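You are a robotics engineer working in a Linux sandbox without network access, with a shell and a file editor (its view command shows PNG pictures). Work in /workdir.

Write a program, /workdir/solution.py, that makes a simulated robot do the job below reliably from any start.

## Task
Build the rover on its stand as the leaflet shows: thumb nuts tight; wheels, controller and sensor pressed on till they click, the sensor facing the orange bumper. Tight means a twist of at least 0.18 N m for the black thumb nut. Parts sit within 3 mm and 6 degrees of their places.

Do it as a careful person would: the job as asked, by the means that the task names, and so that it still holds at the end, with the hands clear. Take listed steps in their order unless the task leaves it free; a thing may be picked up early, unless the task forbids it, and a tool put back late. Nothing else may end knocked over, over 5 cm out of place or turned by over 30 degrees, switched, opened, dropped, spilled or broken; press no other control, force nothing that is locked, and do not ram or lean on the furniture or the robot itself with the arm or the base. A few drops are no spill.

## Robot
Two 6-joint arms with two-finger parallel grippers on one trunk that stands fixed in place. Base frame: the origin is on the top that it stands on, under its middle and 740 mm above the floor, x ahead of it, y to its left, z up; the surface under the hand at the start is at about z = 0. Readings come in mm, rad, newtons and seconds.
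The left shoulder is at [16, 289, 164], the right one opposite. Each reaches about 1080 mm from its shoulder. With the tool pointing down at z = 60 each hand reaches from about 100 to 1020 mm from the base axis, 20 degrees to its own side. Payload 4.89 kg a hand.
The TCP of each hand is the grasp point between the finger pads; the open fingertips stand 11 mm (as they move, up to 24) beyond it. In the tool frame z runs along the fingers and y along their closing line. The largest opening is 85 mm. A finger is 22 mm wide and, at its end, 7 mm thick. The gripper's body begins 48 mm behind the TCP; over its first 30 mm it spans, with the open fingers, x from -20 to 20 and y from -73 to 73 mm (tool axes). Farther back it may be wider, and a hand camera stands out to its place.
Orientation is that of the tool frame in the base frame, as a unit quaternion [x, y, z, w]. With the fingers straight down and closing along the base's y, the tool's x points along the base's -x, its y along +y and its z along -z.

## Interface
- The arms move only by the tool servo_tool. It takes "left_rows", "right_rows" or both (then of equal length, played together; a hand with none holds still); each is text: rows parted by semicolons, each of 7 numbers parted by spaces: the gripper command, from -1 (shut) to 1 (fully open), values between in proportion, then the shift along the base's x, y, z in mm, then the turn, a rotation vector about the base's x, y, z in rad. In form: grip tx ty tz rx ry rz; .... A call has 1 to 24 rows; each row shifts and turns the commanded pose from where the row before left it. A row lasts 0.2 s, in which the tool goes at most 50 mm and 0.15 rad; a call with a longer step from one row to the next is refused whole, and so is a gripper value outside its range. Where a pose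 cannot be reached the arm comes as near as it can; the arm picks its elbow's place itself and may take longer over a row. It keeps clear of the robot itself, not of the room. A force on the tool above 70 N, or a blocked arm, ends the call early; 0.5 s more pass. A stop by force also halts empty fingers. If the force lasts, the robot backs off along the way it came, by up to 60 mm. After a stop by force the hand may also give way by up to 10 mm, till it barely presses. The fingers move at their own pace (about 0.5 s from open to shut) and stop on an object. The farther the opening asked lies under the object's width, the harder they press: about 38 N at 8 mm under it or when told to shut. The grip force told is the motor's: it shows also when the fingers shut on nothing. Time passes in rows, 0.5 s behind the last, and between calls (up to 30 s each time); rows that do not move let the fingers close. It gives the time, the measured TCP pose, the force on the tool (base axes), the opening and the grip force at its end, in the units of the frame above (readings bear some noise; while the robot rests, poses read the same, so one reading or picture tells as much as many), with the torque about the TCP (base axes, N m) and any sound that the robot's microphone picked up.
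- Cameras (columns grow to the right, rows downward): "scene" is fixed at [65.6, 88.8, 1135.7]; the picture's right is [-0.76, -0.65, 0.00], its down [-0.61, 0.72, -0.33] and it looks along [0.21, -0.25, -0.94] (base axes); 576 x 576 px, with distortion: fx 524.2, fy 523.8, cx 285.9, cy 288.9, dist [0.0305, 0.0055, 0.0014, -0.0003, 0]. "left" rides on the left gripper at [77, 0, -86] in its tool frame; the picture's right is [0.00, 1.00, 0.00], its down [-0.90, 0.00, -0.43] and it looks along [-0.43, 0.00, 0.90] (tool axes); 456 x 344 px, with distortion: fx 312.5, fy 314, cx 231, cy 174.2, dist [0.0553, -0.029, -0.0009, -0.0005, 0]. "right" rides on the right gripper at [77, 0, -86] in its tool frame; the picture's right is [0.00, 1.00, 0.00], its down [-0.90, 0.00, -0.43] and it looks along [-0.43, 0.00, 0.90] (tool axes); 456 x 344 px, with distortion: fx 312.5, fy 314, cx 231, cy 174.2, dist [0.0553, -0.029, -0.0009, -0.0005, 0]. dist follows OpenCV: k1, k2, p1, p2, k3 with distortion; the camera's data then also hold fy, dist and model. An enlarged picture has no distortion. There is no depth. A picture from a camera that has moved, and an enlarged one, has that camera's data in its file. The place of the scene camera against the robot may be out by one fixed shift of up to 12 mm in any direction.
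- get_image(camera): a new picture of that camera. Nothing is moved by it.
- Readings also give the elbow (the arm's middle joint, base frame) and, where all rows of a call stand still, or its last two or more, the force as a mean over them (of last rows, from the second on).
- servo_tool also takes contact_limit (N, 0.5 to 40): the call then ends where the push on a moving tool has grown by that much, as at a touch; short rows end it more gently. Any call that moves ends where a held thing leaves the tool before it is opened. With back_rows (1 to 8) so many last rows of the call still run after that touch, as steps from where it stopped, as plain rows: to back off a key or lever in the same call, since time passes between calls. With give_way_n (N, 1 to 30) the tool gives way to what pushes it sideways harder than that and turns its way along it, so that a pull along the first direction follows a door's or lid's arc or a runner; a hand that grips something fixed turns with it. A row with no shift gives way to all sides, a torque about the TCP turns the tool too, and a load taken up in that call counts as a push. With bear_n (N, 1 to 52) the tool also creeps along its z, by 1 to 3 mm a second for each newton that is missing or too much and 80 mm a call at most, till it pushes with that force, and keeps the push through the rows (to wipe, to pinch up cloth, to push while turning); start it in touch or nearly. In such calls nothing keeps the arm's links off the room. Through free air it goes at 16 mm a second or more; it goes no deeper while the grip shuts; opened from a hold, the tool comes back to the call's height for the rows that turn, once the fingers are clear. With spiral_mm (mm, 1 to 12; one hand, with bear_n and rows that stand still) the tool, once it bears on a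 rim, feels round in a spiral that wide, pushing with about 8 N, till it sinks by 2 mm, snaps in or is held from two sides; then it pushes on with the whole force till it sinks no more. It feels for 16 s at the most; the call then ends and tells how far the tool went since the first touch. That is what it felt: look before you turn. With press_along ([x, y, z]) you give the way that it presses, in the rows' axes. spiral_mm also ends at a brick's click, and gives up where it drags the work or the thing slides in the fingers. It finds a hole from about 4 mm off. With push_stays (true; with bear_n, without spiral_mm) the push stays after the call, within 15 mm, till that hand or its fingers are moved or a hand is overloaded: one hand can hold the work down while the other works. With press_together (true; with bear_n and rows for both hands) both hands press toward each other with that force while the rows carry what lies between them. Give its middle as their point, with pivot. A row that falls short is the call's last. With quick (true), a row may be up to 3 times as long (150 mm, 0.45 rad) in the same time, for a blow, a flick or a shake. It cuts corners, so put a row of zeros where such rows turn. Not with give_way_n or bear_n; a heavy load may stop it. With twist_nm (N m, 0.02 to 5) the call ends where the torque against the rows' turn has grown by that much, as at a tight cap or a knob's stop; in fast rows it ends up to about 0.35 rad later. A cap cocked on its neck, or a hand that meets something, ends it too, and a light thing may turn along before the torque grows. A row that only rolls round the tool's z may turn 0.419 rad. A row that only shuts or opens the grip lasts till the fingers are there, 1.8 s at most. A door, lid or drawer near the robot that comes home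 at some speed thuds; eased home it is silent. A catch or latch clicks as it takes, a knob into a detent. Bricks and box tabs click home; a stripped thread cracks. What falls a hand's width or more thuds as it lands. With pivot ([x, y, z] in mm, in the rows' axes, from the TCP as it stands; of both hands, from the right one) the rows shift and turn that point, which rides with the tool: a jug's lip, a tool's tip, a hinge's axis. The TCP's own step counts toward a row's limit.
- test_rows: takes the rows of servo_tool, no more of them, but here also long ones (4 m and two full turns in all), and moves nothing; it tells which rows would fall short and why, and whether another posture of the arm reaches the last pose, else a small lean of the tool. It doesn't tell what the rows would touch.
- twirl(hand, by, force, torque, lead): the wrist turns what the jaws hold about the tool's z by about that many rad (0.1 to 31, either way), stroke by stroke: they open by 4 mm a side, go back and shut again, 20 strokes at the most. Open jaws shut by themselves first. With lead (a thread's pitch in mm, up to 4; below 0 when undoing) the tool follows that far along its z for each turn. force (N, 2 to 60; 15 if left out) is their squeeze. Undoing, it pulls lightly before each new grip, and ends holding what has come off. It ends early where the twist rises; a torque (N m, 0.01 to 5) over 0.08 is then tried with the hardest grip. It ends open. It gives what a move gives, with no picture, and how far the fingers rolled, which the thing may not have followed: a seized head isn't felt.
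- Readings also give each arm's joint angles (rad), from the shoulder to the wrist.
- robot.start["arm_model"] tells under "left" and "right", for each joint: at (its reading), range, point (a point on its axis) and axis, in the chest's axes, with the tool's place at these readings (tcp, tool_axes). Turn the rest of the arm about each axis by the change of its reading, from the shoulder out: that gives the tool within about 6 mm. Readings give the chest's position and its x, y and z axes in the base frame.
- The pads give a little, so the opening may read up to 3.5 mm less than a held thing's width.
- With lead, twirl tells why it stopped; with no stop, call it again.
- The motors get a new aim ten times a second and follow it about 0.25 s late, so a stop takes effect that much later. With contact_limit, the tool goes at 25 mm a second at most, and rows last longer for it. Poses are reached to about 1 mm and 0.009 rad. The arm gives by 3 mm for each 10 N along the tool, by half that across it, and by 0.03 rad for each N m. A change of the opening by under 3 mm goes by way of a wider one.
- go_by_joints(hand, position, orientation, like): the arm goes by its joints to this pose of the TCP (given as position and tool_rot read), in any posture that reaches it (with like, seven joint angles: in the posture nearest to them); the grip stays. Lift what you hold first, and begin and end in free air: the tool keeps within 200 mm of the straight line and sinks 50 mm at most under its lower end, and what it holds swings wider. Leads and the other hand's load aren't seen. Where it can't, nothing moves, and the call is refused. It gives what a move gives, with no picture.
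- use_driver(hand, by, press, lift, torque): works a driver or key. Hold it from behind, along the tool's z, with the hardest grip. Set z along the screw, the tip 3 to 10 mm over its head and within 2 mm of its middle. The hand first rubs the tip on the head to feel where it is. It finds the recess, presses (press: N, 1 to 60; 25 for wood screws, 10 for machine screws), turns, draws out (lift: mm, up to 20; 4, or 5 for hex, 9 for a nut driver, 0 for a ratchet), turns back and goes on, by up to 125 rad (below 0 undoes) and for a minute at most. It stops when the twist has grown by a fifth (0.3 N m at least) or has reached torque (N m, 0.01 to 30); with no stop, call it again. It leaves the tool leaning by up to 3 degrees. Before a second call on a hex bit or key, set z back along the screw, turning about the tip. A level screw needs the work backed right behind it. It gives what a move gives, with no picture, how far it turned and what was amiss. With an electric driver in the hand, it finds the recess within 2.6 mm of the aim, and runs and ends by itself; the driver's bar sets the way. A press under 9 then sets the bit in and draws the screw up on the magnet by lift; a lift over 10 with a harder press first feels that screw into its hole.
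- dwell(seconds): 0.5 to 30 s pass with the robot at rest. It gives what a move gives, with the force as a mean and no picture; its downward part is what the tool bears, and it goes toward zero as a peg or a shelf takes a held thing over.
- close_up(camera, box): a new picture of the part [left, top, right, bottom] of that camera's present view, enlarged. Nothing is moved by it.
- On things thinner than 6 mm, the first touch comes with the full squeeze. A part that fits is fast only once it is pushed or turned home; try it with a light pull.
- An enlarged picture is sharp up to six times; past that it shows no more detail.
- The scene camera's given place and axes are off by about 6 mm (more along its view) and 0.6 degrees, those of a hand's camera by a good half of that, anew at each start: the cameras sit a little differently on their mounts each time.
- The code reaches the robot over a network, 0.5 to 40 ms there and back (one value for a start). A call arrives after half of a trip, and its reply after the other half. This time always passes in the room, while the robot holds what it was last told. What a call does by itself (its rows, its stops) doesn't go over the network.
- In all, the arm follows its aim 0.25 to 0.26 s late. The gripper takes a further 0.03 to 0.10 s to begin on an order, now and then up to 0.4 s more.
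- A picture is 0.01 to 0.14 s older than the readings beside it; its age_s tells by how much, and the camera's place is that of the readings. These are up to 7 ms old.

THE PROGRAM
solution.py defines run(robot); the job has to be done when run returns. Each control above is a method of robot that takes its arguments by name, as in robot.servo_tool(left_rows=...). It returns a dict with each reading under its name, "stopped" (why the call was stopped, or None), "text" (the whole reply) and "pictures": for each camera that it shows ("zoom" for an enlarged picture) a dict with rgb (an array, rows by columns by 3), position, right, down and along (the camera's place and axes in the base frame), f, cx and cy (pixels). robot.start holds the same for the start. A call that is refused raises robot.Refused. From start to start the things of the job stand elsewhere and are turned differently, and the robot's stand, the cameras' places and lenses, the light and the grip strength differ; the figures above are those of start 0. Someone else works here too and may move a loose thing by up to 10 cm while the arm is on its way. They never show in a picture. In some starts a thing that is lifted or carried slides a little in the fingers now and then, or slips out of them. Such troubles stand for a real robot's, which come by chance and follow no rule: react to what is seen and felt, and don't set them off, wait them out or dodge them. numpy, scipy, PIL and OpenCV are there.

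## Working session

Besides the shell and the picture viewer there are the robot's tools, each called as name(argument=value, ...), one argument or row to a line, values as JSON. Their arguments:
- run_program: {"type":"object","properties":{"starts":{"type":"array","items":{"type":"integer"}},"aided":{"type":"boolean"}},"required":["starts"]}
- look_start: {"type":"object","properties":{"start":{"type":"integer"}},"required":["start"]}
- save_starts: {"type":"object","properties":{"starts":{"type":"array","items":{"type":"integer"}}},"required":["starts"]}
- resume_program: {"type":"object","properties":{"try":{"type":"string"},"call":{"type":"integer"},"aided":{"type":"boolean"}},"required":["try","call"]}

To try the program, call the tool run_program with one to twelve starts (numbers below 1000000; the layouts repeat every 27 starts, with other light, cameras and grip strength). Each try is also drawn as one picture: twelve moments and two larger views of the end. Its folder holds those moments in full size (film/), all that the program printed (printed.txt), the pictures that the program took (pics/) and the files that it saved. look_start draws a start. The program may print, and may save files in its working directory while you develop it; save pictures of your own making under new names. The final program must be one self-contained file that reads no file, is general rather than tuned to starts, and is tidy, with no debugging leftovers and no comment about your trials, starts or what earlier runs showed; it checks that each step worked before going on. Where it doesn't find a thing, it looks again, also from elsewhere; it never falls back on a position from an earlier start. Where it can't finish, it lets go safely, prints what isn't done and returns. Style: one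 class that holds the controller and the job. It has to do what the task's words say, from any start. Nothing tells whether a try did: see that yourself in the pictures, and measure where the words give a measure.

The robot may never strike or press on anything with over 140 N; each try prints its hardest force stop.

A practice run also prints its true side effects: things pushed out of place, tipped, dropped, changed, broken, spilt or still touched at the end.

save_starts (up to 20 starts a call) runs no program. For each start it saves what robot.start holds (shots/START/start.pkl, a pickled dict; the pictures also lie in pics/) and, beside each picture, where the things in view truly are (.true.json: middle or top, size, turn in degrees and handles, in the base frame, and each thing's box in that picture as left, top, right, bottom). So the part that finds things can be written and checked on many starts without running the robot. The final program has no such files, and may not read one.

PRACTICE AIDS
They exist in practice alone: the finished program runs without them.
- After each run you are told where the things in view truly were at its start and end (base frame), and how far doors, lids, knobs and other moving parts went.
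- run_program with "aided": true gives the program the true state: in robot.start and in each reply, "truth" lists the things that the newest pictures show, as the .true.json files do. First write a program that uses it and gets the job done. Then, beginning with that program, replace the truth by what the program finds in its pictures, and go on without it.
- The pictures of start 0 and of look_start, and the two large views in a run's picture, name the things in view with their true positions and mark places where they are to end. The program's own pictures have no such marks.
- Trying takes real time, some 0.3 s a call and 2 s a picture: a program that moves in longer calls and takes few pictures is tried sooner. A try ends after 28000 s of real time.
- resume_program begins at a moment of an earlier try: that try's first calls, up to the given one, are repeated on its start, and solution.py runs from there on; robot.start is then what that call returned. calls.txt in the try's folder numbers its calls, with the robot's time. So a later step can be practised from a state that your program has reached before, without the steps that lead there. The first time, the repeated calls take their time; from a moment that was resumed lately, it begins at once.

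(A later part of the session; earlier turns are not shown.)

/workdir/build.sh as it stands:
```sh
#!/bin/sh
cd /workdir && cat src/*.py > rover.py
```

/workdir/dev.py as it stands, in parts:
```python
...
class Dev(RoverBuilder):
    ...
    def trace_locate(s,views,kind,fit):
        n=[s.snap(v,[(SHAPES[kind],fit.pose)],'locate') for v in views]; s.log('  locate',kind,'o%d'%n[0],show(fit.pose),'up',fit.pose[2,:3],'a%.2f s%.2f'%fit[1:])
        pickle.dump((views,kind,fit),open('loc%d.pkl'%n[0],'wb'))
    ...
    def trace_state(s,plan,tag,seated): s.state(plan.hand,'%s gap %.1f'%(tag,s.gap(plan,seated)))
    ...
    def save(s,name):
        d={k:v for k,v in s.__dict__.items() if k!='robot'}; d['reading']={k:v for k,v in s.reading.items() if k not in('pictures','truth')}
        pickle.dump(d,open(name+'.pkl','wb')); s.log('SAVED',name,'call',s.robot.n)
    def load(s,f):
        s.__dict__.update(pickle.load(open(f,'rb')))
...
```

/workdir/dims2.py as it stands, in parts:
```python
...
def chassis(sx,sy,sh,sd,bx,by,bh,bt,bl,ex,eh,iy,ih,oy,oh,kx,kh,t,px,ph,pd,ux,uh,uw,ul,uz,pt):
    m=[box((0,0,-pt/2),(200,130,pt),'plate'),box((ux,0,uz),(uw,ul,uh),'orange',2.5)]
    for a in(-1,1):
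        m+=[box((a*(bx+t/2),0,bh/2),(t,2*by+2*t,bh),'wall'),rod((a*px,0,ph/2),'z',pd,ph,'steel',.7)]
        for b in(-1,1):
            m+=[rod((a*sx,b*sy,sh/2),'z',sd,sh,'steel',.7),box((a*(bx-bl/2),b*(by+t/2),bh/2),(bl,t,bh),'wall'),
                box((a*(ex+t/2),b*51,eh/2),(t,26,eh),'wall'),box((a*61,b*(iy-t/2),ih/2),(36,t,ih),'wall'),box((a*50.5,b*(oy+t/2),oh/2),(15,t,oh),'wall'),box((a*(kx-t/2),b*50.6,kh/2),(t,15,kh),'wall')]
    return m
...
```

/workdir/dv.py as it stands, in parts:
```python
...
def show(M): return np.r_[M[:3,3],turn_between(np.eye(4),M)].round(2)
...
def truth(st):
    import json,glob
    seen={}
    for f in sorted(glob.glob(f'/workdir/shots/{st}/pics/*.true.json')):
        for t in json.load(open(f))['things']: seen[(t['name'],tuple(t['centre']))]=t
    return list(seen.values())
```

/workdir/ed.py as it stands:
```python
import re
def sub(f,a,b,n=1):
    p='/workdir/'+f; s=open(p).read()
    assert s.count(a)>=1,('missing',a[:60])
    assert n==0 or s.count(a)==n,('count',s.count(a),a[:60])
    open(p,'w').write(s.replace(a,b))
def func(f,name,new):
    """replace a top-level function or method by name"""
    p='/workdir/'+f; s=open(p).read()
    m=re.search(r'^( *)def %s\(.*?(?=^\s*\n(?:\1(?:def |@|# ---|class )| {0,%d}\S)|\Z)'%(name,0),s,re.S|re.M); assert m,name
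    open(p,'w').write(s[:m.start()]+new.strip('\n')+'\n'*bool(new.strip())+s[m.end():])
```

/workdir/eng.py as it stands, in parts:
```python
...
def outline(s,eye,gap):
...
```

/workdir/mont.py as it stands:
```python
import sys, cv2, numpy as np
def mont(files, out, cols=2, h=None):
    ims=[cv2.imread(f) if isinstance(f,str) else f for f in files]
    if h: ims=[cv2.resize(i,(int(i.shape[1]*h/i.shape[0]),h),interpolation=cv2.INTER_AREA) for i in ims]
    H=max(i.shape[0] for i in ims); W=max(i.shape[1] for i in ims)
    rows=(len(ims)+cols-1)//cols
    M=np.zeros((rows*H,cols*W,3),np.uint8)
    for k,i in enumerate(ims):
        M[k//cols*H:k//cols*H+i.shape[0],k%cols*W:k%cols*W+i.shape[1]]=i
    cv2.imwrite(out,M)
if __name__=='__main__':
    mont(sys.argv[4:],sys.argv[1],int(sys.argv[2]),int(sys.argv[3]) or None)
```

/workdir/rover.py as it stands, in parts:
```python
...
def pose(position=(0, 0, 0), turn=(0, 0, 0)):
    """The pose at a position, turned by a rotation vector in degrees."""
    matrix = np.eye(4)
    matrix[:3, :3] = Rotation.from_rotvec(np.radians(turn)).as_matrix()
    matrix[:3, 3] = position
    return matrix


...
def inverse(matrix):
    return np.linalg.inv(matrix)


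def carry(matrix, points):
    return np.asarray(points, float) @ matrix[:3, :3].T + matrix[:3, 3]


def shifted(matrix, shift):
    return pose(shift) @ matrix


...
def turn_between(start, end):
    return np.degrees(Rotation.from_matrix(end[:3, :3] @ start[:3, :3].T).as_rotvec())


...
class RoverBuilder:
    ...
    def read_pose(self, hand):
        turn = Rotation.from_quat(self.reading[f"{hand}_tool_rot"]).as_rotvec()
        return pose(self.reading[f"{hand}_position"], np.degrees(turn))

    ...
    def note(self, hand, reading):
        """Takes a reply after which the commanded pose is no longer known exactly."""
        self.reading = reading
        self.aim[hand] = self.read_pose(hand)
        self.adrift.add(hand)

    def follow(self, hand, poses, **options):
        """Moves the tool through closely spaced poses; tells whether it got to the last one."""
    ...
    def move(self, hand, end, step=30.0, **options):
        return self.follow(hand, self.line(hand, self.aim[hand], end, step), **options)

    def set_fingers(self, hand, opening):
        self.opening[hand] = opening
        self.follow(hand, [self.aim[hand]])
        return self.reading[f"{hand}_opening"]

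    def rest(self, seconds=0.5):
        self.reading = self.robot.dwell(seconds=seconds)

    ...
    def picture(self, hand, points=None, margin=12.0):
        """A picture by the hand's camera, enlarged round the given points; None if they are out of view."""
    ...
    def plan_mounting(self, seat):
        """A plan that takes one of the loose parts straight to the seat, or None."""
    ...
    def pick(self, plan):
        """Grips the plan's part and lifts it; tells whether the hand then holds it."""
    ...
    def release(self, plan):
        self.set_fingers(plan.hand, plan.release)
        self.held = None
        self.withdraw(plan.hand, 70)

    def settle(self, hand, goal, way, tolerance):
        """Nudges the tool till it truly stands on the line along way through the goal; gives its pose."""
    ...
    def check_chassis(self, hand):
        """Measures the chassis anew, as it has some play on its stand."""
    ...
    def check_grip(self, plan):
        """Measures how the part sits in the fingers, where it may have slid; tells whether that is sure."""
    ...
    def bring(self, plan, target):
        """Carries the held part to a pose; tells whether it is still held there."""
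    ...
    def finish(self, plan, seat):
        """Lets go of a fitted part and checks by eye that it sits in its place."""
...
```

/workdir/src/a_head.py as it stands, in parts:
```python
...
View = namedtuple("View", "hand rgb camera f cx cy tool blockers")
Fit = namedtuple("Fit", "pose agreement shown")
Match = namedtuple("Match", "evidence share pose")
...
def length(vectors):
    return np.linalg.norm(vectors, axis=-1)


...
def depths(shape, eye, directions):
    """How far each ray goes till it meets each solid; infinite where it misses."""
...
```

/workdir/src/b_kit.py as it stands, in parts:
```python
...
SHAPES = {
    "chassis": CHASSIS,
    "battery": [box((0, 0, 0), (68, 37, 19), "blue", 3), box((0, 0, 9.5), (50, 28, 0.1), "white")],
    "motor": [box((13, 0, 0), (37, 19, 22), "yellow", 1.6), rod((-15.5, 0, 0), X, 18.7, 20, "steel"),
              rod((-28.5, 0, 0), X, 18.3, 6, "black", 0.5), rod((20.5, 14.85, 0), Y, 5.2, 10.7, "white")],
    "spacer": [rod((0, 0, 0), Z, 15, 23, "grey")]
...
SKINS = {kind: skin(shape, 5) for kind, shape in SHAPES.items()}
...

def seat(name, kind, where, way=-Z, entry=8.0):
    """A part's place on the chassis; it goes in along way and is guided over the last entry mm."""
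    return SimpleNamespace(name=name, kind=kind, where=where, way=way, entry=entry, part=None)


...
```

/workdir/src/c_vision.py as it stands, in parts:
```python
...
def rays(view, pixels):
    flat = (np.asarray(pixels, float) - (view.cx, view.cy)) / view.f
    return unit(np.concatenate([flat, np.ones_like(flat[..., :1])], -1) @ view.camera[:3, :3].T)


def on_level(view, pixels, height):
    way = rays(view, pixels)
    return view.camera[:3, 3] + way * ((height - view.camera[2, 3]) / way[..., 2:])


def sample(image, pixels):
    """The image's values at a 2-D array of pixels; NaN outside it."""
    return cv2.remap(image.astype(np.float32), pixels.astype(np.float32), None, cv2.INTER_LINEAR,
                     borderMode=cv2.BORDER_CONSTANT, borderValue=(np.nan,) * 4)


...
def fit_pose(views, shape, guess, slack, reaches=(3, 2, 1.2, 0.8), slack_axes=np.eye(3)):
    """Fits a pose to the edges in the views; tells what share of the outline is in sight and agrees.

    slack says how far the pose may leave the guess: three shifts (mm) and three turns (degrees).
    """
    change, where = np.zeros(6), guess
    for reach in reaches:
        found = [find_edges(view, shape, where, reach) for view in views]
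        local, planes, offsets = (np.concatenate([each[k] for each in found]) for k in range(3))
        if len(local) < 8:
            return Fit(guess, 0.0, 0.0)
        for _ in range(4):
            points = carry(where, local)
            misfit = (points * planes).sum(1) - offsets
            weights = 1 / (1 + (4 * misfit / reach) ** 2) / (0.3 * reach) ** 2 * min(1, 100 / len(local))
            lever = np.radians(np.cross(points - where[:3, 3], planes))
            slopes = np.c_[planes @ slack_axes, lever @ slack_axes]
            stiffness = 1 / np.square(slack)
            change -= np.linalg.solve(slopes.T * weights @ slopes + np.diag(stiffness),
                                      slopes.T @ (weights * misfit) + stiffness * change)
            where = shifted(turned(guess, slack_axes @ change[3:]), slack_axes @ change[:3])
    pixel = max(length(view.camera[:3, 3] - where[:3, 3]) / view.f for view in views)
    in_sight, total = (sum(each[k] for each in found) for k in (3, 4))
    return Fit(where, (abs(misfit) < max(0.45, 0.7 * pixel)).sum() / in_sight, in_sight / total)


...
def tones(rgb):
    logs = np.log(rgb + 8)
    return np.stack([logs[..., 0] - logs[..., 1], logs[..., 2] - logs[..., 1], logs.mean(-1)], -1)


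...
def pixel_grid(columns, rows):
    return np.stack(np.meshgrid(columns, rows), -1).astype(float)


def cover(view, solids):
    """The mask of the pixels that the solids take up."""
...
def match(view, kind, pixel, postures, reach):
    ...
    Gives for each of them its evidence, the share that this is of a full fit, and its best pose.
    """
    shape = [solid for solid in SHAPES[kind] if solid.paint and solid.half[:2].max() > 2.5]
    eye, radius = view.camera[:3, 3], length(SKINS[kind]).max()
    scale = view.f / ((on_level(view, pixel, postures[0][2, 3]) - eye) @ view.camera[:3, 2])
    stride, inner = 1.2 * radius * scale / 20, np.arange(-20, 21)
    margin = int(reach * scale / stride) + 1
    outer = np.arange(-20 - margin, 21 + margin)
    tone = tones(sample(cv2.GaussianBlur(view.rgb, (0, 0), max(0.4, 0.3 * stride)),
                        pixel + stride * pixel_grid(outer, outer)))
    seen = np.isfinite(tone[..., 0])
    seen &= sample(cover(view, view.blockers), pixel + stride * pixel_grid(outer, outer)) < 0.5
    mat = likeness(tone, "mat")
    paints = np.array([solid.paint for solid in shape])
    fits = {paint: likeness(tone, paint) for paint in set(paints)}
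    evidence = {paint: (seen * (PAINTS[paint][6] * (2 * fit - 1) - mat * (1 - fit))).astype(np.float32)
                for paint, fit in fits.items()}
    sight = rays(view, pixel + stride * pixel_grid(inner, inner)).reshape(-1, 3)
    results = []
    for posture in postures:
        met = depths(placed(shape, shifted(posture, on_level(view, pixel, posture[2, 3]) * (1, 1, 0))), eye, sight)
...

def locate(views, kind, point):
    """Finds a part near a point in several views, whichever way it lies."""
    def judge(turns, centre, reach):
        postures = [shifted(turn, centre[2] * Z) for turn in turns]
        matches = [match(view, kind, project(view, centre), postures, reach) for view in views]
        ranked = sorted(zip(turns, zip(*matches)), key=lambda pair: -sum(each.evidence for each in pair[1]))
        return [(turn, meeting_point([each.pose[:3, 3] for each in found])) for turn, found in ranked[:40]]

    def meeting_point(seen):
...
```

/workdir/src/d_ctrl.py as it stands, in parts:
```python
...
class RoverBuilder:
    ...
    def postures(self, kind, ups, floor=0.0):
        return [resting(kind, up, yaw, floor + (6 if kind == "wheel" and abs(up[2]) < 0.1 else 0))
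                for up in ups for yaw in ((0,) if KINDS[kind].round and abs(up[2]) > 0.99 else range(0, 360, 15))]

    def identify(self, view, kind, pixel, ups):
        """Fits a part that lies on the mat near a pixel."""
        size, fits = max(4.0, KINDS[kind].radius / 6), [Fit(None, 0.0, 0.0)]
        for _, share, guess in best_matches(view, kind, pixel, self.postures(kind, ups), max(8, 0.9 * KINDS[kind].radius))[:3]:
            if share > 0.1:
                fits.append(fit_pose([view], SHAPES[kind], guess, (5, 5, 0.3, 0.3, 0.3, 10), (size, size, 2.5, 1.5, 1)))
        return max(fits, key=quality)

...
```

View /workdir/tmp/m.jpg

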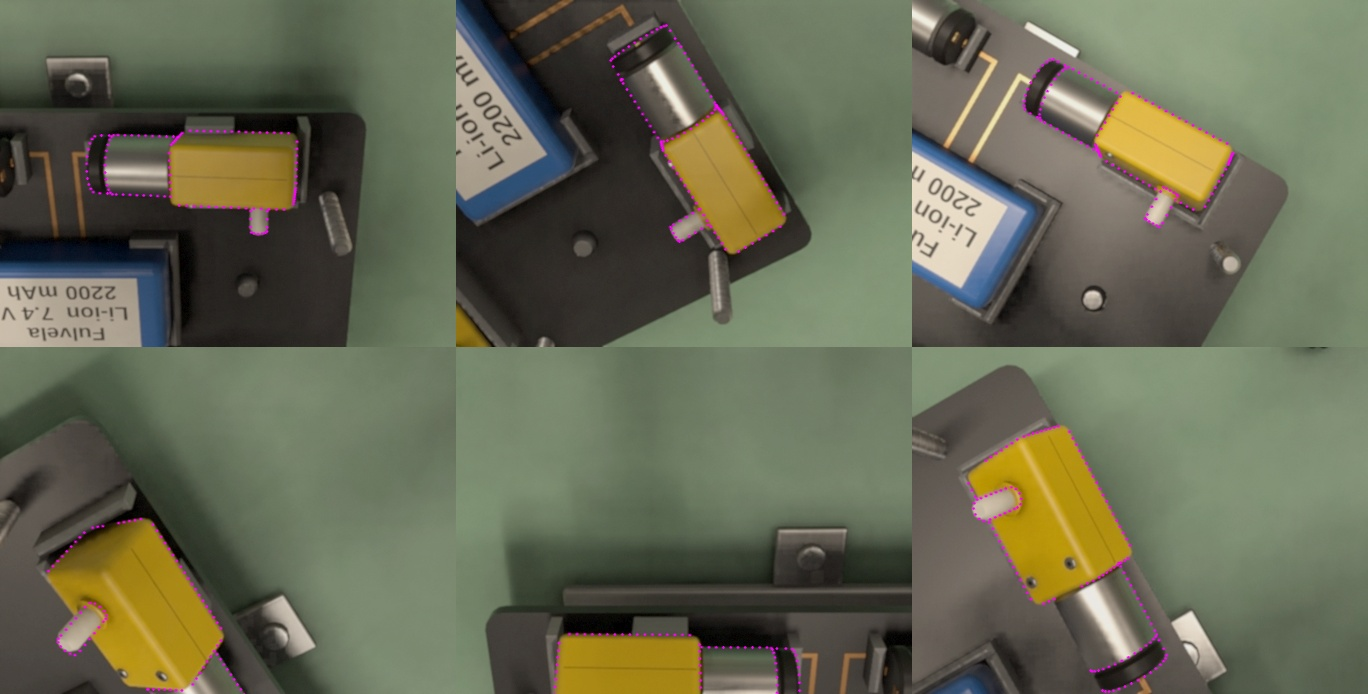

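```bash
cd /workdir/runs/016_start3 && python3 /workdir/mont.py /workdir/tmp/m.jpg 3 344 o008.jpg o012.jpg o013.jpg o014.jpg o015.jpg o016.jpg; grep "found motor" printed.txt; python3 - <<'E'
import sys; sys.path.insert(0,'/workdir')
from dv import *
for st in range(14):
    print(st,[(t['name'],t['centre'],{k:v for k,v in t.items() if k not in('name','centre','box','size')}) for t in truth(st) if 'motor' in t['name']][:1] if st==3 else '')
E
```

```text
[36]   found motor [ 125.8 -121.5   11. ] 0.78
[36]   found motor [155.9  32.1  10.8] 0.83
[36]   found motor [273.6  39.2  10.8] 0.79
[42]   found motor [ 355.6 -141.8   10.8] 0.9
0 
1 
2 
3 [('yellow gear motor', [159.0, 37.0, 11.0], {'yaw': -36.0, 'tilt': 90, 'foot_top_z': [0.0, 22.0]})]
4 
5 
6 
7 
8 
9 
10 
11 
12 
13 
```

View /workdir/tmp/m.jpg

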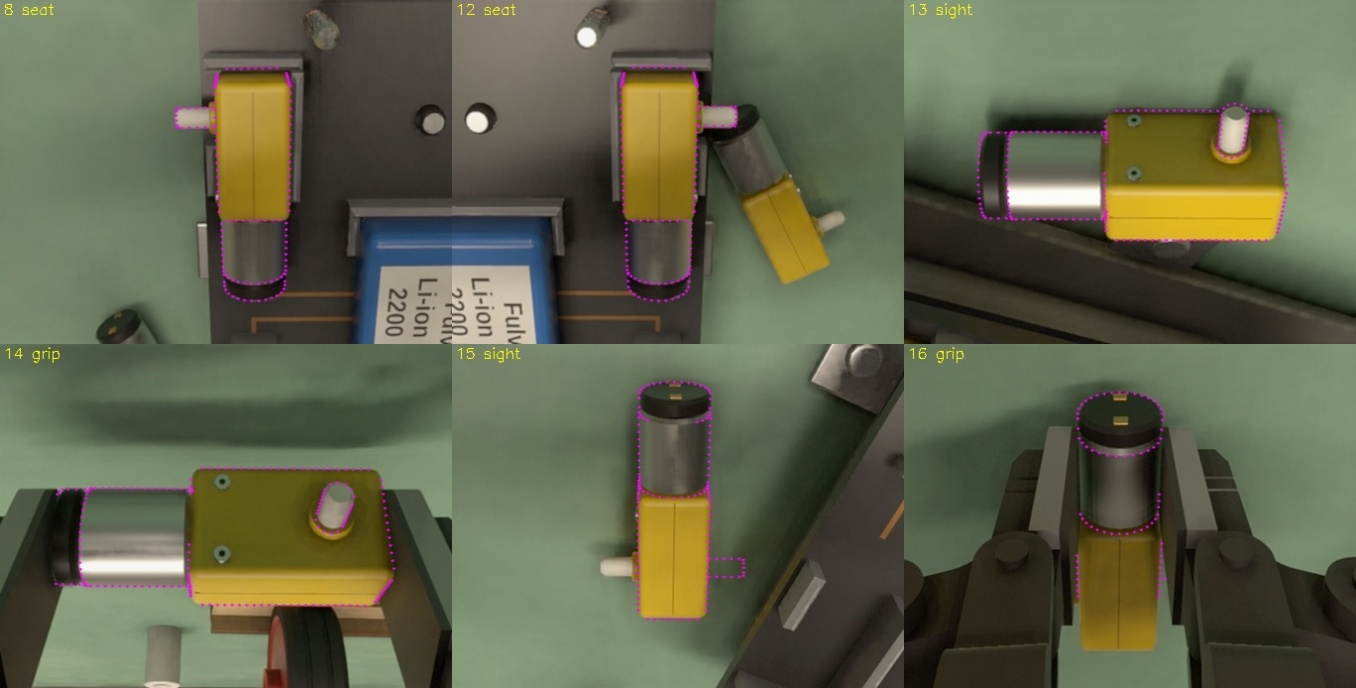

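```bash
cd /workdir && python3 - <<'E'
from ed import *
sub('src/a_head.py','Fit = namedtuple("Fit", "pose agreement shown")','Fit = namedtuple("Fit", "pose agreement shown support", defaults=(0.0, 0.0, 0.0))')
sub('src/c_vision.py','return Fit(guess, 0.0, 0.0)','return Fit(guess)')
sub('src/c_vision.py','''    return Fit(where, (abs(misfit) < max(0.45, 0.7 * pixel)).sum() / in_sight, in_sight / total)''','''    agreeing = (abs(misfit) < max(0.45, 0.7 * pixel)).sum()
    return Fit(where, agreeing / in_sight, in_sight / total, 2 * agreeing - in_sight)''')
sub('src/c_vision.py','''    tone = tones(sample(cv2.GaussianBlur(view.rgb, (0, 0), max(0.4, 0.3 * stride)),
                        pixel + stride * pixel_grid(outer, outer)))
    seen = np.isfinite(tone[..., 0])
    seen &= sample(cover(view, view.blockers), pixel + stride * pixel_grid(outer, outer)) < 0.5
''','''    field = pixel + stride * pixel_grid(outer, outer)
    tone = tones(sample(cv2.GaussianBlur(view.rgb, (0, 0), max(0.4, 0.3 * stride)), field))
    blocked = depths(view.blockers, eye, rays(view, field).reshape(-1, 3)).min(0, initial=np.inf)
    seen = np.isfinite(tone[..., 0])
    seen &= blocked.reshape(seen.shape) > length(on_level(view, field, postures[0][2, 3]) - eye)
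''')
sub('src/d_ctrl.py','[Fit(None, 0.0, 0.0)]','[Fit(None)]')
sub('dev.py',"'a%.2f s%.2f'%fit[1:]","'a%.2f s%.2f %d'%fit[1:]")
E
./build.sh; cat > t9.py <<'E'
from dv import *
import time,sys
ims=[]
for n,pt in ((22,(345,0,55)),(28,(351,-107,67)),(40,(344,-108,63)),(34,(340,-10,70))):
    views,kind,fit=pickle.load(open(f'runs/016_start0/loc{n}.pkl','rb'))
    t=time.time(); f=locate(views,kind,np.array(pt,float)); print(n,show(f.pose),f[1:],time.time()-t)
E
python3 t9.py
```

```text
22 [344.39   1.1   57.03 170.12   0.47  10.91] (np.float64(0.8901734104046243), 1.0, np.int64(405)) 5.594007253646851
28 [335.87 -98.08 101.33 -45.59  70.87  57.1 ] (np.float64(0.4105691056910569), 0.3464788732394366, np.int64(-44)) 4.647983074188232
40 [ 343.72 -106.55   81.82  -91.17    2.94    4.83] (np.float64(0.41123595505617977), 0.7018927444794952, np.int64(-79)) 6.824893236160278
34 [345.62   0.76  56.97 170.13   0.5   10.99] (np.float64(0.9072978303747534), 1.0, np.int64(413)) 6.465511798858643
```

```bash
cd /workdir && python3 - <<'E'
from ed import *
sub('src/b_kit.py','''

def seat(name,''','''
# Turns after which a part still has nearly the same outline.
LOOKALIKES = {"battery": [180 * X], "motor": [90 * X, 180 * X, -90 * X], "wheel": [180 * X], "controller": [180 * X],
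              "sensor": [180 * X, 180 * Y, 180 * Z]}


def seat(name,''')
sub('src/c_vision.py','''def locate(views''','''def likeliest(view, kind, fit, slack):
    """The fit, or that of a pose with nearly the same outline if the view speaks clearly for it."""
    rivals = [fit_pose([view], SHAPES[kind], fit.pose @ pose(turn=turn), slack, (3, 2, 1.2, 0.8))
              for turn in LOOKALIKES.get(kind, ())]
    print('     rivals',fit.support,[r.support for r in rivals])
    return max([fit] + [rival for rival in rivals if rival.support > 1.08 * fit.support + 4],
               key=lambda each: each.support)


def locate(views''')
E
./build.sh
cat > solution.py <<'E'
import sys
sys.path.insert(0,'/workdir')
from dev import *
def run(robot):
    b=Dev(robot,'/workdir/runs/016_start1/step3.pkl'); b.reading=robot.start
    try:
        seat=b.steps[4][0]
        plan=b.plan_mounting(seat); b.pick(plan); h=plan.hand
        where=inverse(b.chassis)@plan.target
        at=lambda gap: shifted(b.chassis@where,-gap*plan.way)
        b.bring(plan,at(15)); b.check_grip(plan); b.check_chassis(h)
        ready=at(7.5)@inverse(plan.grip); b.move(h,ready,4); b.rest(); b.settle(h,ready,plan.way,0.45)
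        seated=at(0)@inverse(plan.grip)
        b.plan=plan; b.seated=seated; b.save('ready')
        b.move(h,shifted(b.aim[h],10*plan.way),2,contact_limit=4); b.trace_state(plan,'in',seated); print(b.reading['text'])
        b.picture(h,carry(at(0),SKINS['nut']))
        for i in range(4):
            r=b.robot.twirl(hand=h,by=15,lead=1,torque=0.25); b.note(h,r); print(r['text']); b.trace_state(plan,'twirl',seated)
            print({k:v for k,v in r.items() if k not in('text','pictures') and not k.startswith(('left','right'))})
            b.picture(h,carry(at(0),SKINS['nut']))
            if r['stopped']: break
    except Exception:
        import traceback; traceback.print_exc(file=sys.stdout)
    finally:
        print('cpu',time.process_time()); print('\n'*3000)
E
```

```text
(no output)
```

resume_program(
  try="runs/016_start1",
  call=435,
)

```text
start 1: the program ran to its end; ended at 594 s after 42 calls; force stops 0; side effects: none; picture: runs/017_start1/film.png
truly, at the start (base frame, mm): yellow gear motor middle [173.0, 81.0, 11.0], turned -3.0 degrees; yellow gear motor middle [211.0, 140.0, 11.0], turned 164.0 degrees; yellow gear motor middle [262.0, -163.0, 11.0], turned 9.0 degrees; yellow gear motor middle [245.0, -278.0, 11.0], turned -147.0 degrees; blue battery pack middle [330.0, 139.0, 10.0], turned 89.0 degrees; wooden deck middle [508.0, -318.0, 26.0], turned -123.0 degrees; white spacer middle [394.0, 168.0, 12.0], turned -91.0 degrees; white spacer middle [179.0, -248.0, 12.0], turned -116.0 degrees; white spacer middle [97.0, 227.0, 12.0], turned -120.0 degrees; white spacer middle [312.0, 305.0, 12.0], turned -150.0 degrees; rover wheel middle [210.0, 227.0, 34.0], turned 8.0 degrees; rover wheel middle [202.0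, 286.0, 34.0], turned -172.0 degrees; rover wheel middle [299.0, -387.0, 34.0], turned -29.0 degrees; rover wheel middle [270.0, -440.0, 34.0], turned 151.0 degrees; black thumb nut middle [324.0, -213.0, 9.0], turned -93.0 degrees; black thumb nut middle [162.0, -19.0, 9.0], turned 10.0 degrees
truly, at the end (base frame, mm): yellow gear motor middle [255.0, -106.0, 55.0], turned 0.0 degrees; yellow gear motor middle [345.0, -106.0, 55.0], turned 180.0 degrees; wooden deck middle [300.0, -50.0, 93.0], turned -90.0 degrees; white spacer middle [211.0, -84.0, 55.0], turned -95.0 degrees; rover wheel middle [210.0, 227.0, 34.0], turned 8.0 degrees; rover wheel middle [202.0, 286.0, 34.0], turned -172.0 degrees; black thumb nut middle [324.0, -213.0, 9.0], turned -93.0 degrees; black thumb nut middle [162.0, -19.0, 9.0], turned 10.0 degrees; black thumb nut middle [211.0, -84.0, 80.0], turned -43.0 degrees; black thumb nut middle [452.0, -77.0, 9.0], turned -28.0 degrees; green controller middle [449.0, 53.0, 9.0], turned 18.0 degrees; distance sensor middle [332.0, 76.0, 14.0], turned -114.0 degrees; rover base middle [295.0, -50.0, 59.0], turned -90.0 degrees; wheel rest middle [283.0, -415.0, 6.0], turned -119.0 degrees; wheel rest middle [206.0, 258.0, 6.0], turned -82.0 degrees; leaflet middle [632.0, 30.0, 133.0], turned -93.0 degrees
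```

```bash
cd /workdir; grep -v '^$' runs/017_start1/printed.txt | grep -v "^left_\|^chest\|joint ang\|elbow" | cut -c1-420; ls runs/017_start1/pics | tail -8
```

```text
[429] PLAN nut right cost 0.0 from [ 175. -133.    9.] lean 0 0 roll -4 0 tcp [-0.  -0.  20.3] w 26 40 34
[432]   sight o41 a0.95 s1.00 [-0.62  0.32 -0.01] [ 0.   -0.   -0.17]
[446]   grip o42 a0.92 s0.80 [-0.24  0.05 -0.06] [-0.01  0.03  0.  ]
[446]   chassis o43 a0.71 s0.51 [ 0.15  0.34 -0.  ] [0.   0.   0.02]
[453] SAVED ready call 34
   #35 stop: stopped in row 3 (right hand): the force on the tool changed by as much as was asked; the commanded pose now l
[454]    in gap 5.1 [-88.9 -34.9  61.6] F [0.1, -0.6, 0.1] T [-0.03, -0.02, 0.02] o 25.6 28.5
time_s: 454.4
right_position: [210.3, -83.9, 105.7]
right_tool_rot: [-0.38, 0.925, -0.002, -0.002]
right_force: [0.1, -0.6, 0.1]
right_torque: [-0.03, -0.02, 0.02]
right_opening: 25.6
right_gripper_force: 28.5
right joints allow a turn about the tool's z of: [2.967, -2.967]
stopped in row 3 (right hand): the force on the tool changed by as much as was asked; the commanded pose now lies on the row's line, as far along as the tool got
time_s: 504.5
right_position: [210.9, -83.3, 104.4]
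right_tool_rot: [0.735, 0.678, -0.005, -0.005]
right_force: [1.0, 0.0, 0.1]
right_mean force: [-0.01, -0.06, -0.33]
right_torque: [0.01, 0.01, -0.02]
right_opening: 38.9
right_gripper_force: 0.1
fingers rolled: 14.992
strokes: 6
[504]    twirl gap 3.8 [-88.3 -34.3  60.3] F [1.0, 0.0, 0.1] T [0.01, 0.01, -0.02] o 38.9 0.1
{'stopped': None, 'time_s': 504.5, 'chest position': [-0.2, -0.1, 164.2], 'chest axes': [[1.0, 0.0, 0.0], [0.0, 1.0, 0.0], [0.0, 0.0, 1.0]], 'fingers rolled': 14.992, 'strokes': 6}
time_s: 561.8
right_position: [210.7, -83.9, 101.4]
right_tool_rot: [0.464, 0.886, 0.003, -0.005]
right_force: [-1.0, -0.1, -0.5]
right_mean force: [-0.09, -0.01, -0.07]
right_torque: [-0.01, 0.01, -0.02]
right_opening: 38.1
right_gripper_force: 0.1
fingers rolled: 14.992
strokes: 6
[562]    twirl gap 0.8 [-88.5 -34.9  57.3] F [-1.0, -0.1, -0.5] T [-0.01, 0.01, -0.02] o 38.1 0.1
{'stopped': None, 'time_s': 561.8, 'chest position': [-0.2, -0.1, 164.2], 'chest axes': [[1.0, 0.0, 0.0], [0.0, 1.0, 0.0], [0.0, 0.0, 1.0]], 'fingers rolled': 14.992, 'strokes': 6}
   #41 stop: the twist at the wrist rose to the torque asked for
time_s: 593.8
right_position: [210.6, -84.3, 101.1]
right_tool_rot: [-0.514, 0.858, 0.006, 0.0]
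right_force: [0.1, 1.0, 0.4]
right_mean force: [0.0, -0.17, 0.09]
right_torque: [-0.01, 0.04, -0.03]
right_opening: 38.1
right_gripper_force: 0.1
fingers rolled: 4.067
strokes: 4
stopped: the twist at the wrist rose to the torque asked for
[594]    twirl gap 0.5 [-88.6 -35.3  57. ] F [0.1, 1.0, 0.4] T [-0.01, 0.04, -0.03] o 38.1 0.1
{'stopped': 'the twist at the wrist rose to the torque asked for', 'time_s': 593.8, 'chest position': [-0.2, -0.1, 164.2], 'chest axes': [[1.0, 0.0, 0.0], [0.0, 1.0, 0.0], [0.0, 0.0, 1.0]], 'fingers rolled': 4.067, 'strokes': 4}
cpu 1.916603337
514_zoom.json
514_zoom.png
517_zoom.json
517_zoom.png
520_zoom.json
520_zoom.png
523_zoom.json
523_zoom.png
```

```bash
cd /workdir && cat > solution.py <<'E'
import sys
sys.path.insert(0,'/workdir')
from dev import *
def ready(b,seat):
    plan=b.plan_mounting(seat); assert b.pick(plan); h=plan.hand
    where=inverse(b.chassis)@plan.target
    at=lambda gap: shifted(b.chassis@where,-gap*plan.way)
    assert b.bring(plan,at(seat.entry+10)); b.check_grip(plan); b.check_chassis(h)
    rd=at(seat.entry+2.5)@inverse(plan.grip); b.move(h,rd,4); b.rest(); b.settle(h,rd,plan.way,0.45)
    return plan,h,at,at(0)@inverse(plan.grip)
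def extra(r): print('    ',[l for l in r['text'].split('\n') if not l.startswith(('left_','right_','time','chest','right joints','left joints'))])
def run(robot):
    b=Dev(robot,'/workdir/runs/016_start1/step3.pkl'); b.reading=robot.start
    try:
        for k,seat in enumerate(b.steps[4]):
            plan,h,at,seated=ready(b,seat)
            b.move(h,shifted(b.aim[h],10*plan.way),2,contact_limit=4); b.trace_state(plan,'in',seated)
            for i in range(3):
                r=b.robot.twirl(hand=h,by=31,lead=1,torque=0.25); b.note(h,r); extra(r); b.trace_state(plan,'twirl',seated)
                if r['stopped']: break
            b.picture(h,carry(at(0),SKINS['nut']))
            if k<2:
                b.set_fingers(h,0); b.rest(); t0=b.read_pose(h)
                for i in range(22 if k==0 else 8):
                    b.follow(h,[b.aim[h]@pose(turn=(1 if k==0 else -1)*2*Z)]+[b.aim[h]@pose(turn=(1 if k==0 else -1)*2*Z)]*2); r=b.reading
                    print('   roll',turn_between(t0,b.read_pose(h))[2].round(1),r[h+'_torque'],r[h+'_force'],r[h+'_opening'])
                    if abs(r[h+'_torque'][2])>0.8: break
            b.release(plan); plan.part.seat=seat; plan.part.quality=1; seat.part=plan.part
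        print([t for t in b.robot.get_image(camera='scene').get('truth',[]) if 'nut' in str(t)])
        for seat in b.steps[5][:2]+b.steps[6]+b.steps[7]:
            plan,h,at,seated=ready(b,seat)
            b.move(h,shifted(b.aim[h],(seat.entry+5.5)*plan.way),2,contact_limit=6); b.trace_state(plan,'in',seated); extra(b.reading)
            b.picture(h)
            for i in range(14):
                b.follow(h,[shifted(b.aim[h],plan.way)]*3); b.trace_state(plan,'push',seated); extra(b.reading)
                if 'click' in b.reading['text'] or np.linalg.norm(b.reading[h+'_force'])>40: break
            b.picture(h); b.check_grip(plan)
            b.finish(plan,seat); 
            if plan.part.seat is None: break
    except Exception:
        import traceback; traceback.print_exc(file=sys.stdout)
    finally:
        print('cpu',time.process_time()); print('\n'*3000)
E
```

```text
(no output)
```

resume_program(
  try="runs/016_start1",
  call=435,
  aided=true,
)

```text
start 1: the program ran to its end; ended at 1165 s after 206 calls; force stops 0; side effects: none; picture: runs/018_start1/film.png
truly, at the start (base frame, mm): yellow gear motor middle [173.0, 81.0, 11.0], turned -3.0 degrees; yellow gear motor middle [211.0, 140.0, 11.0], turned 164.0 degrees; yellow gear motor middle [262.0, -163.0, 11.0], turned 9.0 degrees; yellow gear motor middle [245.0, -278.0, 11.0], turned -147.0 degrees; blue battery pack middle [330.0, 139.0, 10.0], turned 89.0 degrees; wooden deck middle [508.0, -318.0, 26.0], turned -123.0 degrees; white spacer middle [394.0, 168.0, 12.0], turned -91.0 degrees; white spacer middle [179.0, -248.0, 12.0], turned -116.0 degrees; white spacer middle [97.0, 227.0, 12.0], turned -120.0 degrees; white spacer middle [312.0, 305.0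, 12.0], turned -150.0 degrees; rover wheel middle [210.0, 227.0, 34.0], turned 8.0 degrees; rover wheel middle [202.0, 286.0, 34.0], turned -172.0 degrees; rover wheel middle [299.0, -387.0, 34.0], turned -29.0 degrees; rover wheel middle [270.0, -440.0, 34.0], turned 151.0 degrees; black thumb nut middle [324.0, -213.0, 9.0], turned -93.0 degrees; black thumb nut middle [162.0, -19.0, 9.0], turned 10.0 degrees
truly, at the end (base frame, mm): yellow gear motor middle [255.0, -105.0, 58.0], turned 0.0 degrees; wooden deck middle [300.0, -49.0, 94.0], turned -91.0 degrees; rover wheel middle [232.0, -125.0, 28.0], turned 0.0 degrees; rover wheel middle [202.0, 286.0, 34.0], turned -172.0 degrees; rover wheel middle [270.0, -440.0, 34.0], turned 151.0 degrees; black thumb nut middle [211.0, -15.0, 80.0], turned 136.0 degrees; black thumb nut middle [211.0, -83.0, 81.0], turned -56.0 degrees; green controller middle [449.0, 53.0, 9.0], turned 18.0 degrees; distance sensor middle [332.0, 76.0, 14.0], turned -114.0 degrees; rover base middle [296.0, -49.0, 59.0], turned -90.0 degrees; small stock bin middle [350.0, -580.0, 35.0], turned -90.0 degrees; wheel rest middle [283.0, -415.0, 6.0], turned -119.0 degrees; leaflet middle [632.0, 30.0, 133.0], turned -93.0 degrees
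```

```bash
cd /workdir; grep -v '^$' runs/018_start1/printed.txt | grep -v "^     \[\]\|chassis o" | cut -c1-230 | head -130
```

```text
[429] PLAN nut right cost 0.0 from [ 175. -133.    9.] lean 0 0 roll -4 0 tcp [-0.  -0.  20.3] w 26 40 34
[432]   sight o41 a0.96 s1.00 [-0.58  0.28 -0.01] [ 0.   -0.01 -0.23]
[443]   grip o42 a0.96 s0.79 [-0.48  0.11 -0.07] [ 0. -0. -0.]
   #29 stop: stopped in row 3 (right hand): the force on the tool changed by as much as was asked; the commanded pose now l
[451]    in gap 5.0 [-90.1 -36.   61.6] F [0.1, -0.9, 0.1] T [-0.02, -0.02, 0.01] o 25.4 28.6
     ['fingers rolled: 18.326', 'strokes: 7']
[512]    twirl gap 2.2 [-89.1 -34.6  58.8] F [0.3, 0.9, -0.4] T [0.03, -0.01, 0.02] o 38.3 0.1
   #31 stop: the twist at the wrist rose to the torque asked for
     ['fingers rolled: 15.76', 'strokes: 8', 'stopped: the twist at the wrist rose to the torque asked for']
[587]    twirl gap -1.6 [-89.1 -35.4  55. ] F [-0.9, -0.2, 0.1] T [-0.03, 0.02, -0.04] o 39.1 0.1
   roll -1.5 [0.0, 0.01, 0.27] [-0.3, -0.9, 0.7] 25.2
   roll -3.7 [-0.02, 0.03, 0.24] [-0.7, -0.1, -0.3] 25.2
   roll -5.5 [0.01, -0.02, 0.33] [0.4, -0.1, -0.3] 25.2
   roll -7.7 [-0.04, 0.01, 0.32] [0.3, 1.1, -0.6] 25.2
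   roll -9.3 [-0.02, -0.01, 0.29] [0.3, 0.4, 0.2] 25.2
   roll -11.4 [0.0, 0.03, 0.3] [-0.3, 1.4, 0.2] 25.2
   roll -13.4 [0.05, 0.07, 0.28] [-0.4, 0.5, 0.4] 25.5
   roll -15.5 [0.0, 0.03, 0.31] [-0.9, -0.6, -0.5] 25.5
   roll -17.6 [0.02, 0.0, 0.26] [0.2, -0.1, 0.5] 25.5
   roll -19.5 [0.03, 0.08, 0.25] [-1.2, 0.3, -0.6] 25.5
   roll -21.4 [0.09, 0.07, 0.29] [0.8, 2.5, -1.5] 25.5
   roll -23.8 [0.01, 0.05, 0.18] [0.2, 1.1, 0.2] 25.9
   roll -25.6 [0.06, 0.01, 0.19] [1.0, 0.3, 0.3] 25.9
   roll -27.8 [0.04, 0.03, 0.19] [0.9, 0.1, 1.2] 25.9
   roll -29.5 [0.02, 0.02, 0.15] [0.3, -0.5, 0.6] 25.9
   roll -31.6 [0.02, 0.0, 0.14] [0.1, -0.5, 0.6] 25.6
   roll -33.9 [0.04, 0.01, 0.15] [1.2, 1.8, -0.2] 25.6
   roll -35.7 [0.05, 0.03, 0.11] [-0.7, 1.2, 0.4] 25.6
   roll -37.9 [0.05, 0.07, 0.16] [-0.2, 0.9, 0.1] 25.2
   roll -39.8 [0.05, 0.02, 0.2] [-0.9, 1.7, 0.8] 25.2
   roll -41.6 [0.04, 0.06, 0.18] [0.0, 0.4, 1.0] 24.7
   roll -43.4 [0.0, -0.02, 0.27] [-0.7, 1.9, -0.3] 25.2
[618] PLAN nut right cost 0.0 from [ 323. -213.    9.] lean 0 0 roll 4 -7 tcp [-0.  -0.  20.3] w 26 40 34
[621]   sight o44 a0.93 s1.00 [ 0.05  0.46 -0.01] [ 0.   -0.01 -0.86]
[632]   grip o45 a0.92 s0.89 [-0.19  0.05 -0.04] [-0.01 -0.    0.  ]
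   #87 stop: stopped in row 4 (right hand): the force on the tool changed by as much as was asked; the commanded pose now l
[641]    in gap 5.3 [-88.4  32.9  62.4] F [-0.6, -0.2, 0.5] T [-0.01, -0.06, -0.02] o 25.9 28.5
     ['fingers rolled: 18.151', 'strokes: 7']
[701]    twirl gap 2.4 [-87.9  33.9  59.5] F [0.5, 0.1, 0.0] T [0.04, 0.0, 0.0] o 38.4 0.0
   #89 stop: the twist at the wrist rose to the torque asked for
     ['fingers rolled: 16.197', 'strokes: 8', 'stopped: the twist at the wrist rose to the torque asked for']
[776]    twirl gap 0.8 [-88.5  33.2  57.9] F [0.4, 0.2, -0.1] T [-0.01, -0.04, 0.06] o 38.4 0.1
   roll 1.6 [-0.08, 0.0, -0.19] [-0.9, -3.1, 0.8] 25.1
   roll 3.6 [-0.04, -0.04, -0.16] [-0.5, -1.1, 0.4] 25.1
   roll 5.8 [-0.02, -0.03, -0.17] [-2.5, -1.6, -0.2] 25.1
   roll 7.6 [0.02, -0.02, -0.21] [-0.1, -2.7, 1.6] 25.1
   roll 9.7 [0.02, 0.02, -0.06] [0.5, -0.8, 0.2] 25.1
   roll 11.8 [0.0, -0.09, -0.12] [-0.7, -1.8, -0.7] 25.1
   roll 13.7 [-0.05, -0.1, -0.1] [0.2, -0.8, 1.0] 25.1
   roll 15.6 [0.02, 0.11, -0.12] [0.2, -1.2, -1.0] 25.1
[789] PLAN nut right cost 0.0 from [451. -77.   9.] lean 0 0 roll -15 1 tcp [-0.  -0.  20.3] w 26 40 34
[794]   sight o47 a0.92 s1.00 [-0.51  0.54 -0.01] [-0.   -0.   -0.88]
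[802]   grip o48 a0.96 s0.79 [-0.24  0.08 -0.04] [-0.   -0.02 -0.  ]
   #119 stop: stopped in row 4 (right hand): the force on the tool changed by as much as was asked; the commanded pose now l
[806]    in gap 5.3 [ 88.5 -35.5  61.8] F [0.6, -0.6, 1.3] T [-0.05, 0.01, -0.05] o 25.4 28.6
     ['fingers rolled: 18.326', 'strokes: 7']
[865]    twirl gap 3.3 [ 89.3 -34.9  59.8] F [0.5, 0.1, -0.4] T [-0.03, -0.01, 0.01] o 38.2 0.2
   #121 stop: the twist at the wrist rose to the torque asked for
     ['fingers rolled: 15.76', 'strokes: 8', 'stopped: the twist at the wrist rose to the torque asked for']
[938]    twirl gap -0.2 [ 89.6 -34.7  56.3] F [0.0, 0.0, -0.5] T [-0.01, 0.02, 0.01] o 38.2 0.1
[941] PLAN nut right cost 0.5 from [162. -19.   9.] lean 0 0 roll 129 -6 tcp [-0.   0.  20.3] w 26 40 34
[947]   sight o50 a0.96 s0.82 [ 0.52  0.84 -0.01] [-0.01  0.01  0.03]
[961]   grip o51 a0.93 s0.98 [0.03 0.21 0.02] [ 0.   -0.06 -0.  ]
   #145 stop: stopped in row 4 (right hand): the force on the tool changed by as much as was asked; the commanded pose now l
[967]    in gap 5.1 [89.7 33.5 61.7] F [0.6, 0.9, 0.3] T [0.02, -0.01, 0.0] o 26.3 29.1
     ['fingers rolled: 18.151', 'strokes: 7']
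[1027]    twirl gap 1.9 [90.9 33.9 58.5] F [-0.1, -0.8, 0.5] T [-0.02, 0.0, 0.0] o 38.8 0.1
   #147 stop: the twist at the wrist rose to the torque asked for
     ['fingers rolled: 16.197', 'strokes: 8', 'stopped: the twist at the wrist rose to the torque asked for']
[1101]    twirl gap -0.9 [90.8 34.  55.7] F [0.0, -0.1, 0.1] T [0.03, 0.04, 0.04] o 39.2 0.0
[{'name': 'black thumb nut', 'centre': [211.0, -16.0, 80.0], 'size': [26.0, 26.0, 18.0], 'yaw': 136.0, 'tilt': 0, 'foot_top_z': [71.0, 89.0]}, {'name': 'black thumb nut', 'centre': [389.0, -16.0, 80.0], 'size': [26.0, 26.0, 18.0],
[1108] PLAN wheel left cost 2.0 from [209. 229.  34.] lean 15 15 roll -50 -28 tcp [ 7.2 -0.   5.4] w 56 70 64
[1114]   sight o53 a0.82 s1.00 [-0.07 -0.37 -0.03] [-0.04 -0.   -0.02]
[1133]   grip o54 a0.96 s1.00 [ 0.73 -0.36  0.22] [ 0.   -0.17 -0.01]
   #179 stop: stopped in row 8 (left hand): the force on the tool changed by as much as was asked; the commanded pose now li
[1139]    in gap 2.7 [-65.8 -84.3  18.3] F [-0.5, -2.3, 0.3] T [-0.01, 0.0, 0.0] o 55.7 28.5
     ["stopped in row 8 (left hand): the force on the tool changed by as much as was asked; the commanded pose now lies on the row's line, as far along as the tool got"]
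[1140]    push gap 2.6 [-65.7 -84.2  18.4] F [-0.8, -3.2, 0.1] T [-0.02, 0.03, 0.0] o 55.7 28.7
[1142]    push gap 2.5 [-65.6 -84.1  18.5] F [-0.5, -7.5, -0.4] T [-0.07, -0.02, 0.0] o 55.7 28.5
[1143]    push gap 2.3 [-65.3 -83.9  18.7] F [-0.5, -10.3, 0.5] T [-0.07, -0.03, 0.0] o 55.7 28.7
[1144]    push gap 2.3 [-65.4 -83.9  18.7] F [0.0, -12.5, -0.3] T [-0.1, -0.02, -0.01] o 55.7 29.4
[1145]    push gap 2.2 [-65.7 -83.8  19.2] F [-0.1, -16.3, 0.3] T [-0.13, 0.0, -0.01] o 55.7 28.6
[1146]    push gap 2.0 [-65.7 -83.6  19.5] F [-0.2, -15.2, -0.8] T [-0.1, 0.0, -0.01] o 55.7 29.2
[1147]    push gap 1.8 [-65.3 -83.4  20. ] F [-0.9, -21.6, -0.8] T [-0.15, -0.01, -0.02] o 55.7 29.0
[1148]    push gap 2.1 [-65.2 -83.7  20.3] F [-0.3, -21.5, -1.1] T [-0.16, 0.02, 0.0] o 55.7 28.8
[1149]    push gap 1.2 [-65.3 -82.8  21.1] F [-0.4, -23.2, -0.1] T [-0.22, -0.06, -0.01] o 55.7 29.0
[1150]    push gap 1.0 [-65.2 -82.6  21.2] F [-0.2, -24.3, 1.5] T [-0.21, 0.01, -0.02] o 55.7 28.5
[1152]    push gap 0.2 [-65.9 -81.8  21.3] F [-0.2, -26.3, 0.6] T [-0.26, 0.0, -0.07] o 55.7 28.5
[1153]    push gap -0.6 [-65.8 -81.   21.6] F [-0.5, -26.0, 0.0] T [-0.19, -0.02, -0.02] o 55.7 28.9
[1154]    push gap -2.0 [-65.8 -79.6  21.6] F [-1.2, -27.0, 0.7] T [-0.24, 0.01, -0.02] o 55.7 28.7
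[1155]    push gap -2.3 [-65.8 -79.3  21.8] F [0.3, -27.8, 0.3] T [-0.19, 0.01, 0.0] o 55.7 28.8
[1155]   grip o56 a0.46 s0.98 [-4.76 -0.04 -0.39] [ 0.01 -4.51 -0.04]
[1160]   seat o57 a0.09 s0.39 [ 2.03  0.5  -0.09] [ 0.   -0.01 -0.02]
[1161] SEARCH wheel [ 232.93 -125.33   54.76]
   test: left hand would fall short: row 5, 6, 7, 8, 9, 10, 11, 12 (row 5: the arm would meet the other arm; short by 3.0 mm and 0.052 rad; no clear posture reaches the last pose from here; it does with the to
[1165]   found wheel [ 234.6 -124.4   33.9] 0.82
cpu 8.05758365
```

```bash
cd /workdir/runs/018_start1 && ls pics | grep png | tail -22 | tr '\n' ' '; python3 /workdir/mont.py /workdir/tmp/m.jpg 3 344 o053.jpg o054.jpg o055.jpg $(ls pics/*_zoom.png | tail -12 | head -6)
```

```text
614_zoom.png 617_zoom.png 622_zoom.png 623_zoom.png 626_zoom.png 629_zoom.png 635_zoom.png 638_scene.png 644_zoom.png 647_zoom.png 650_zoom.png 653_zoom.png 658_zoom.png 659_zoom.png 662_zoom.png 665_zoom.png 667_zoom.png 682_zoom.png 683_zoom.png 687_zoom.png 693_zoom.png 694_zoom.png 
```

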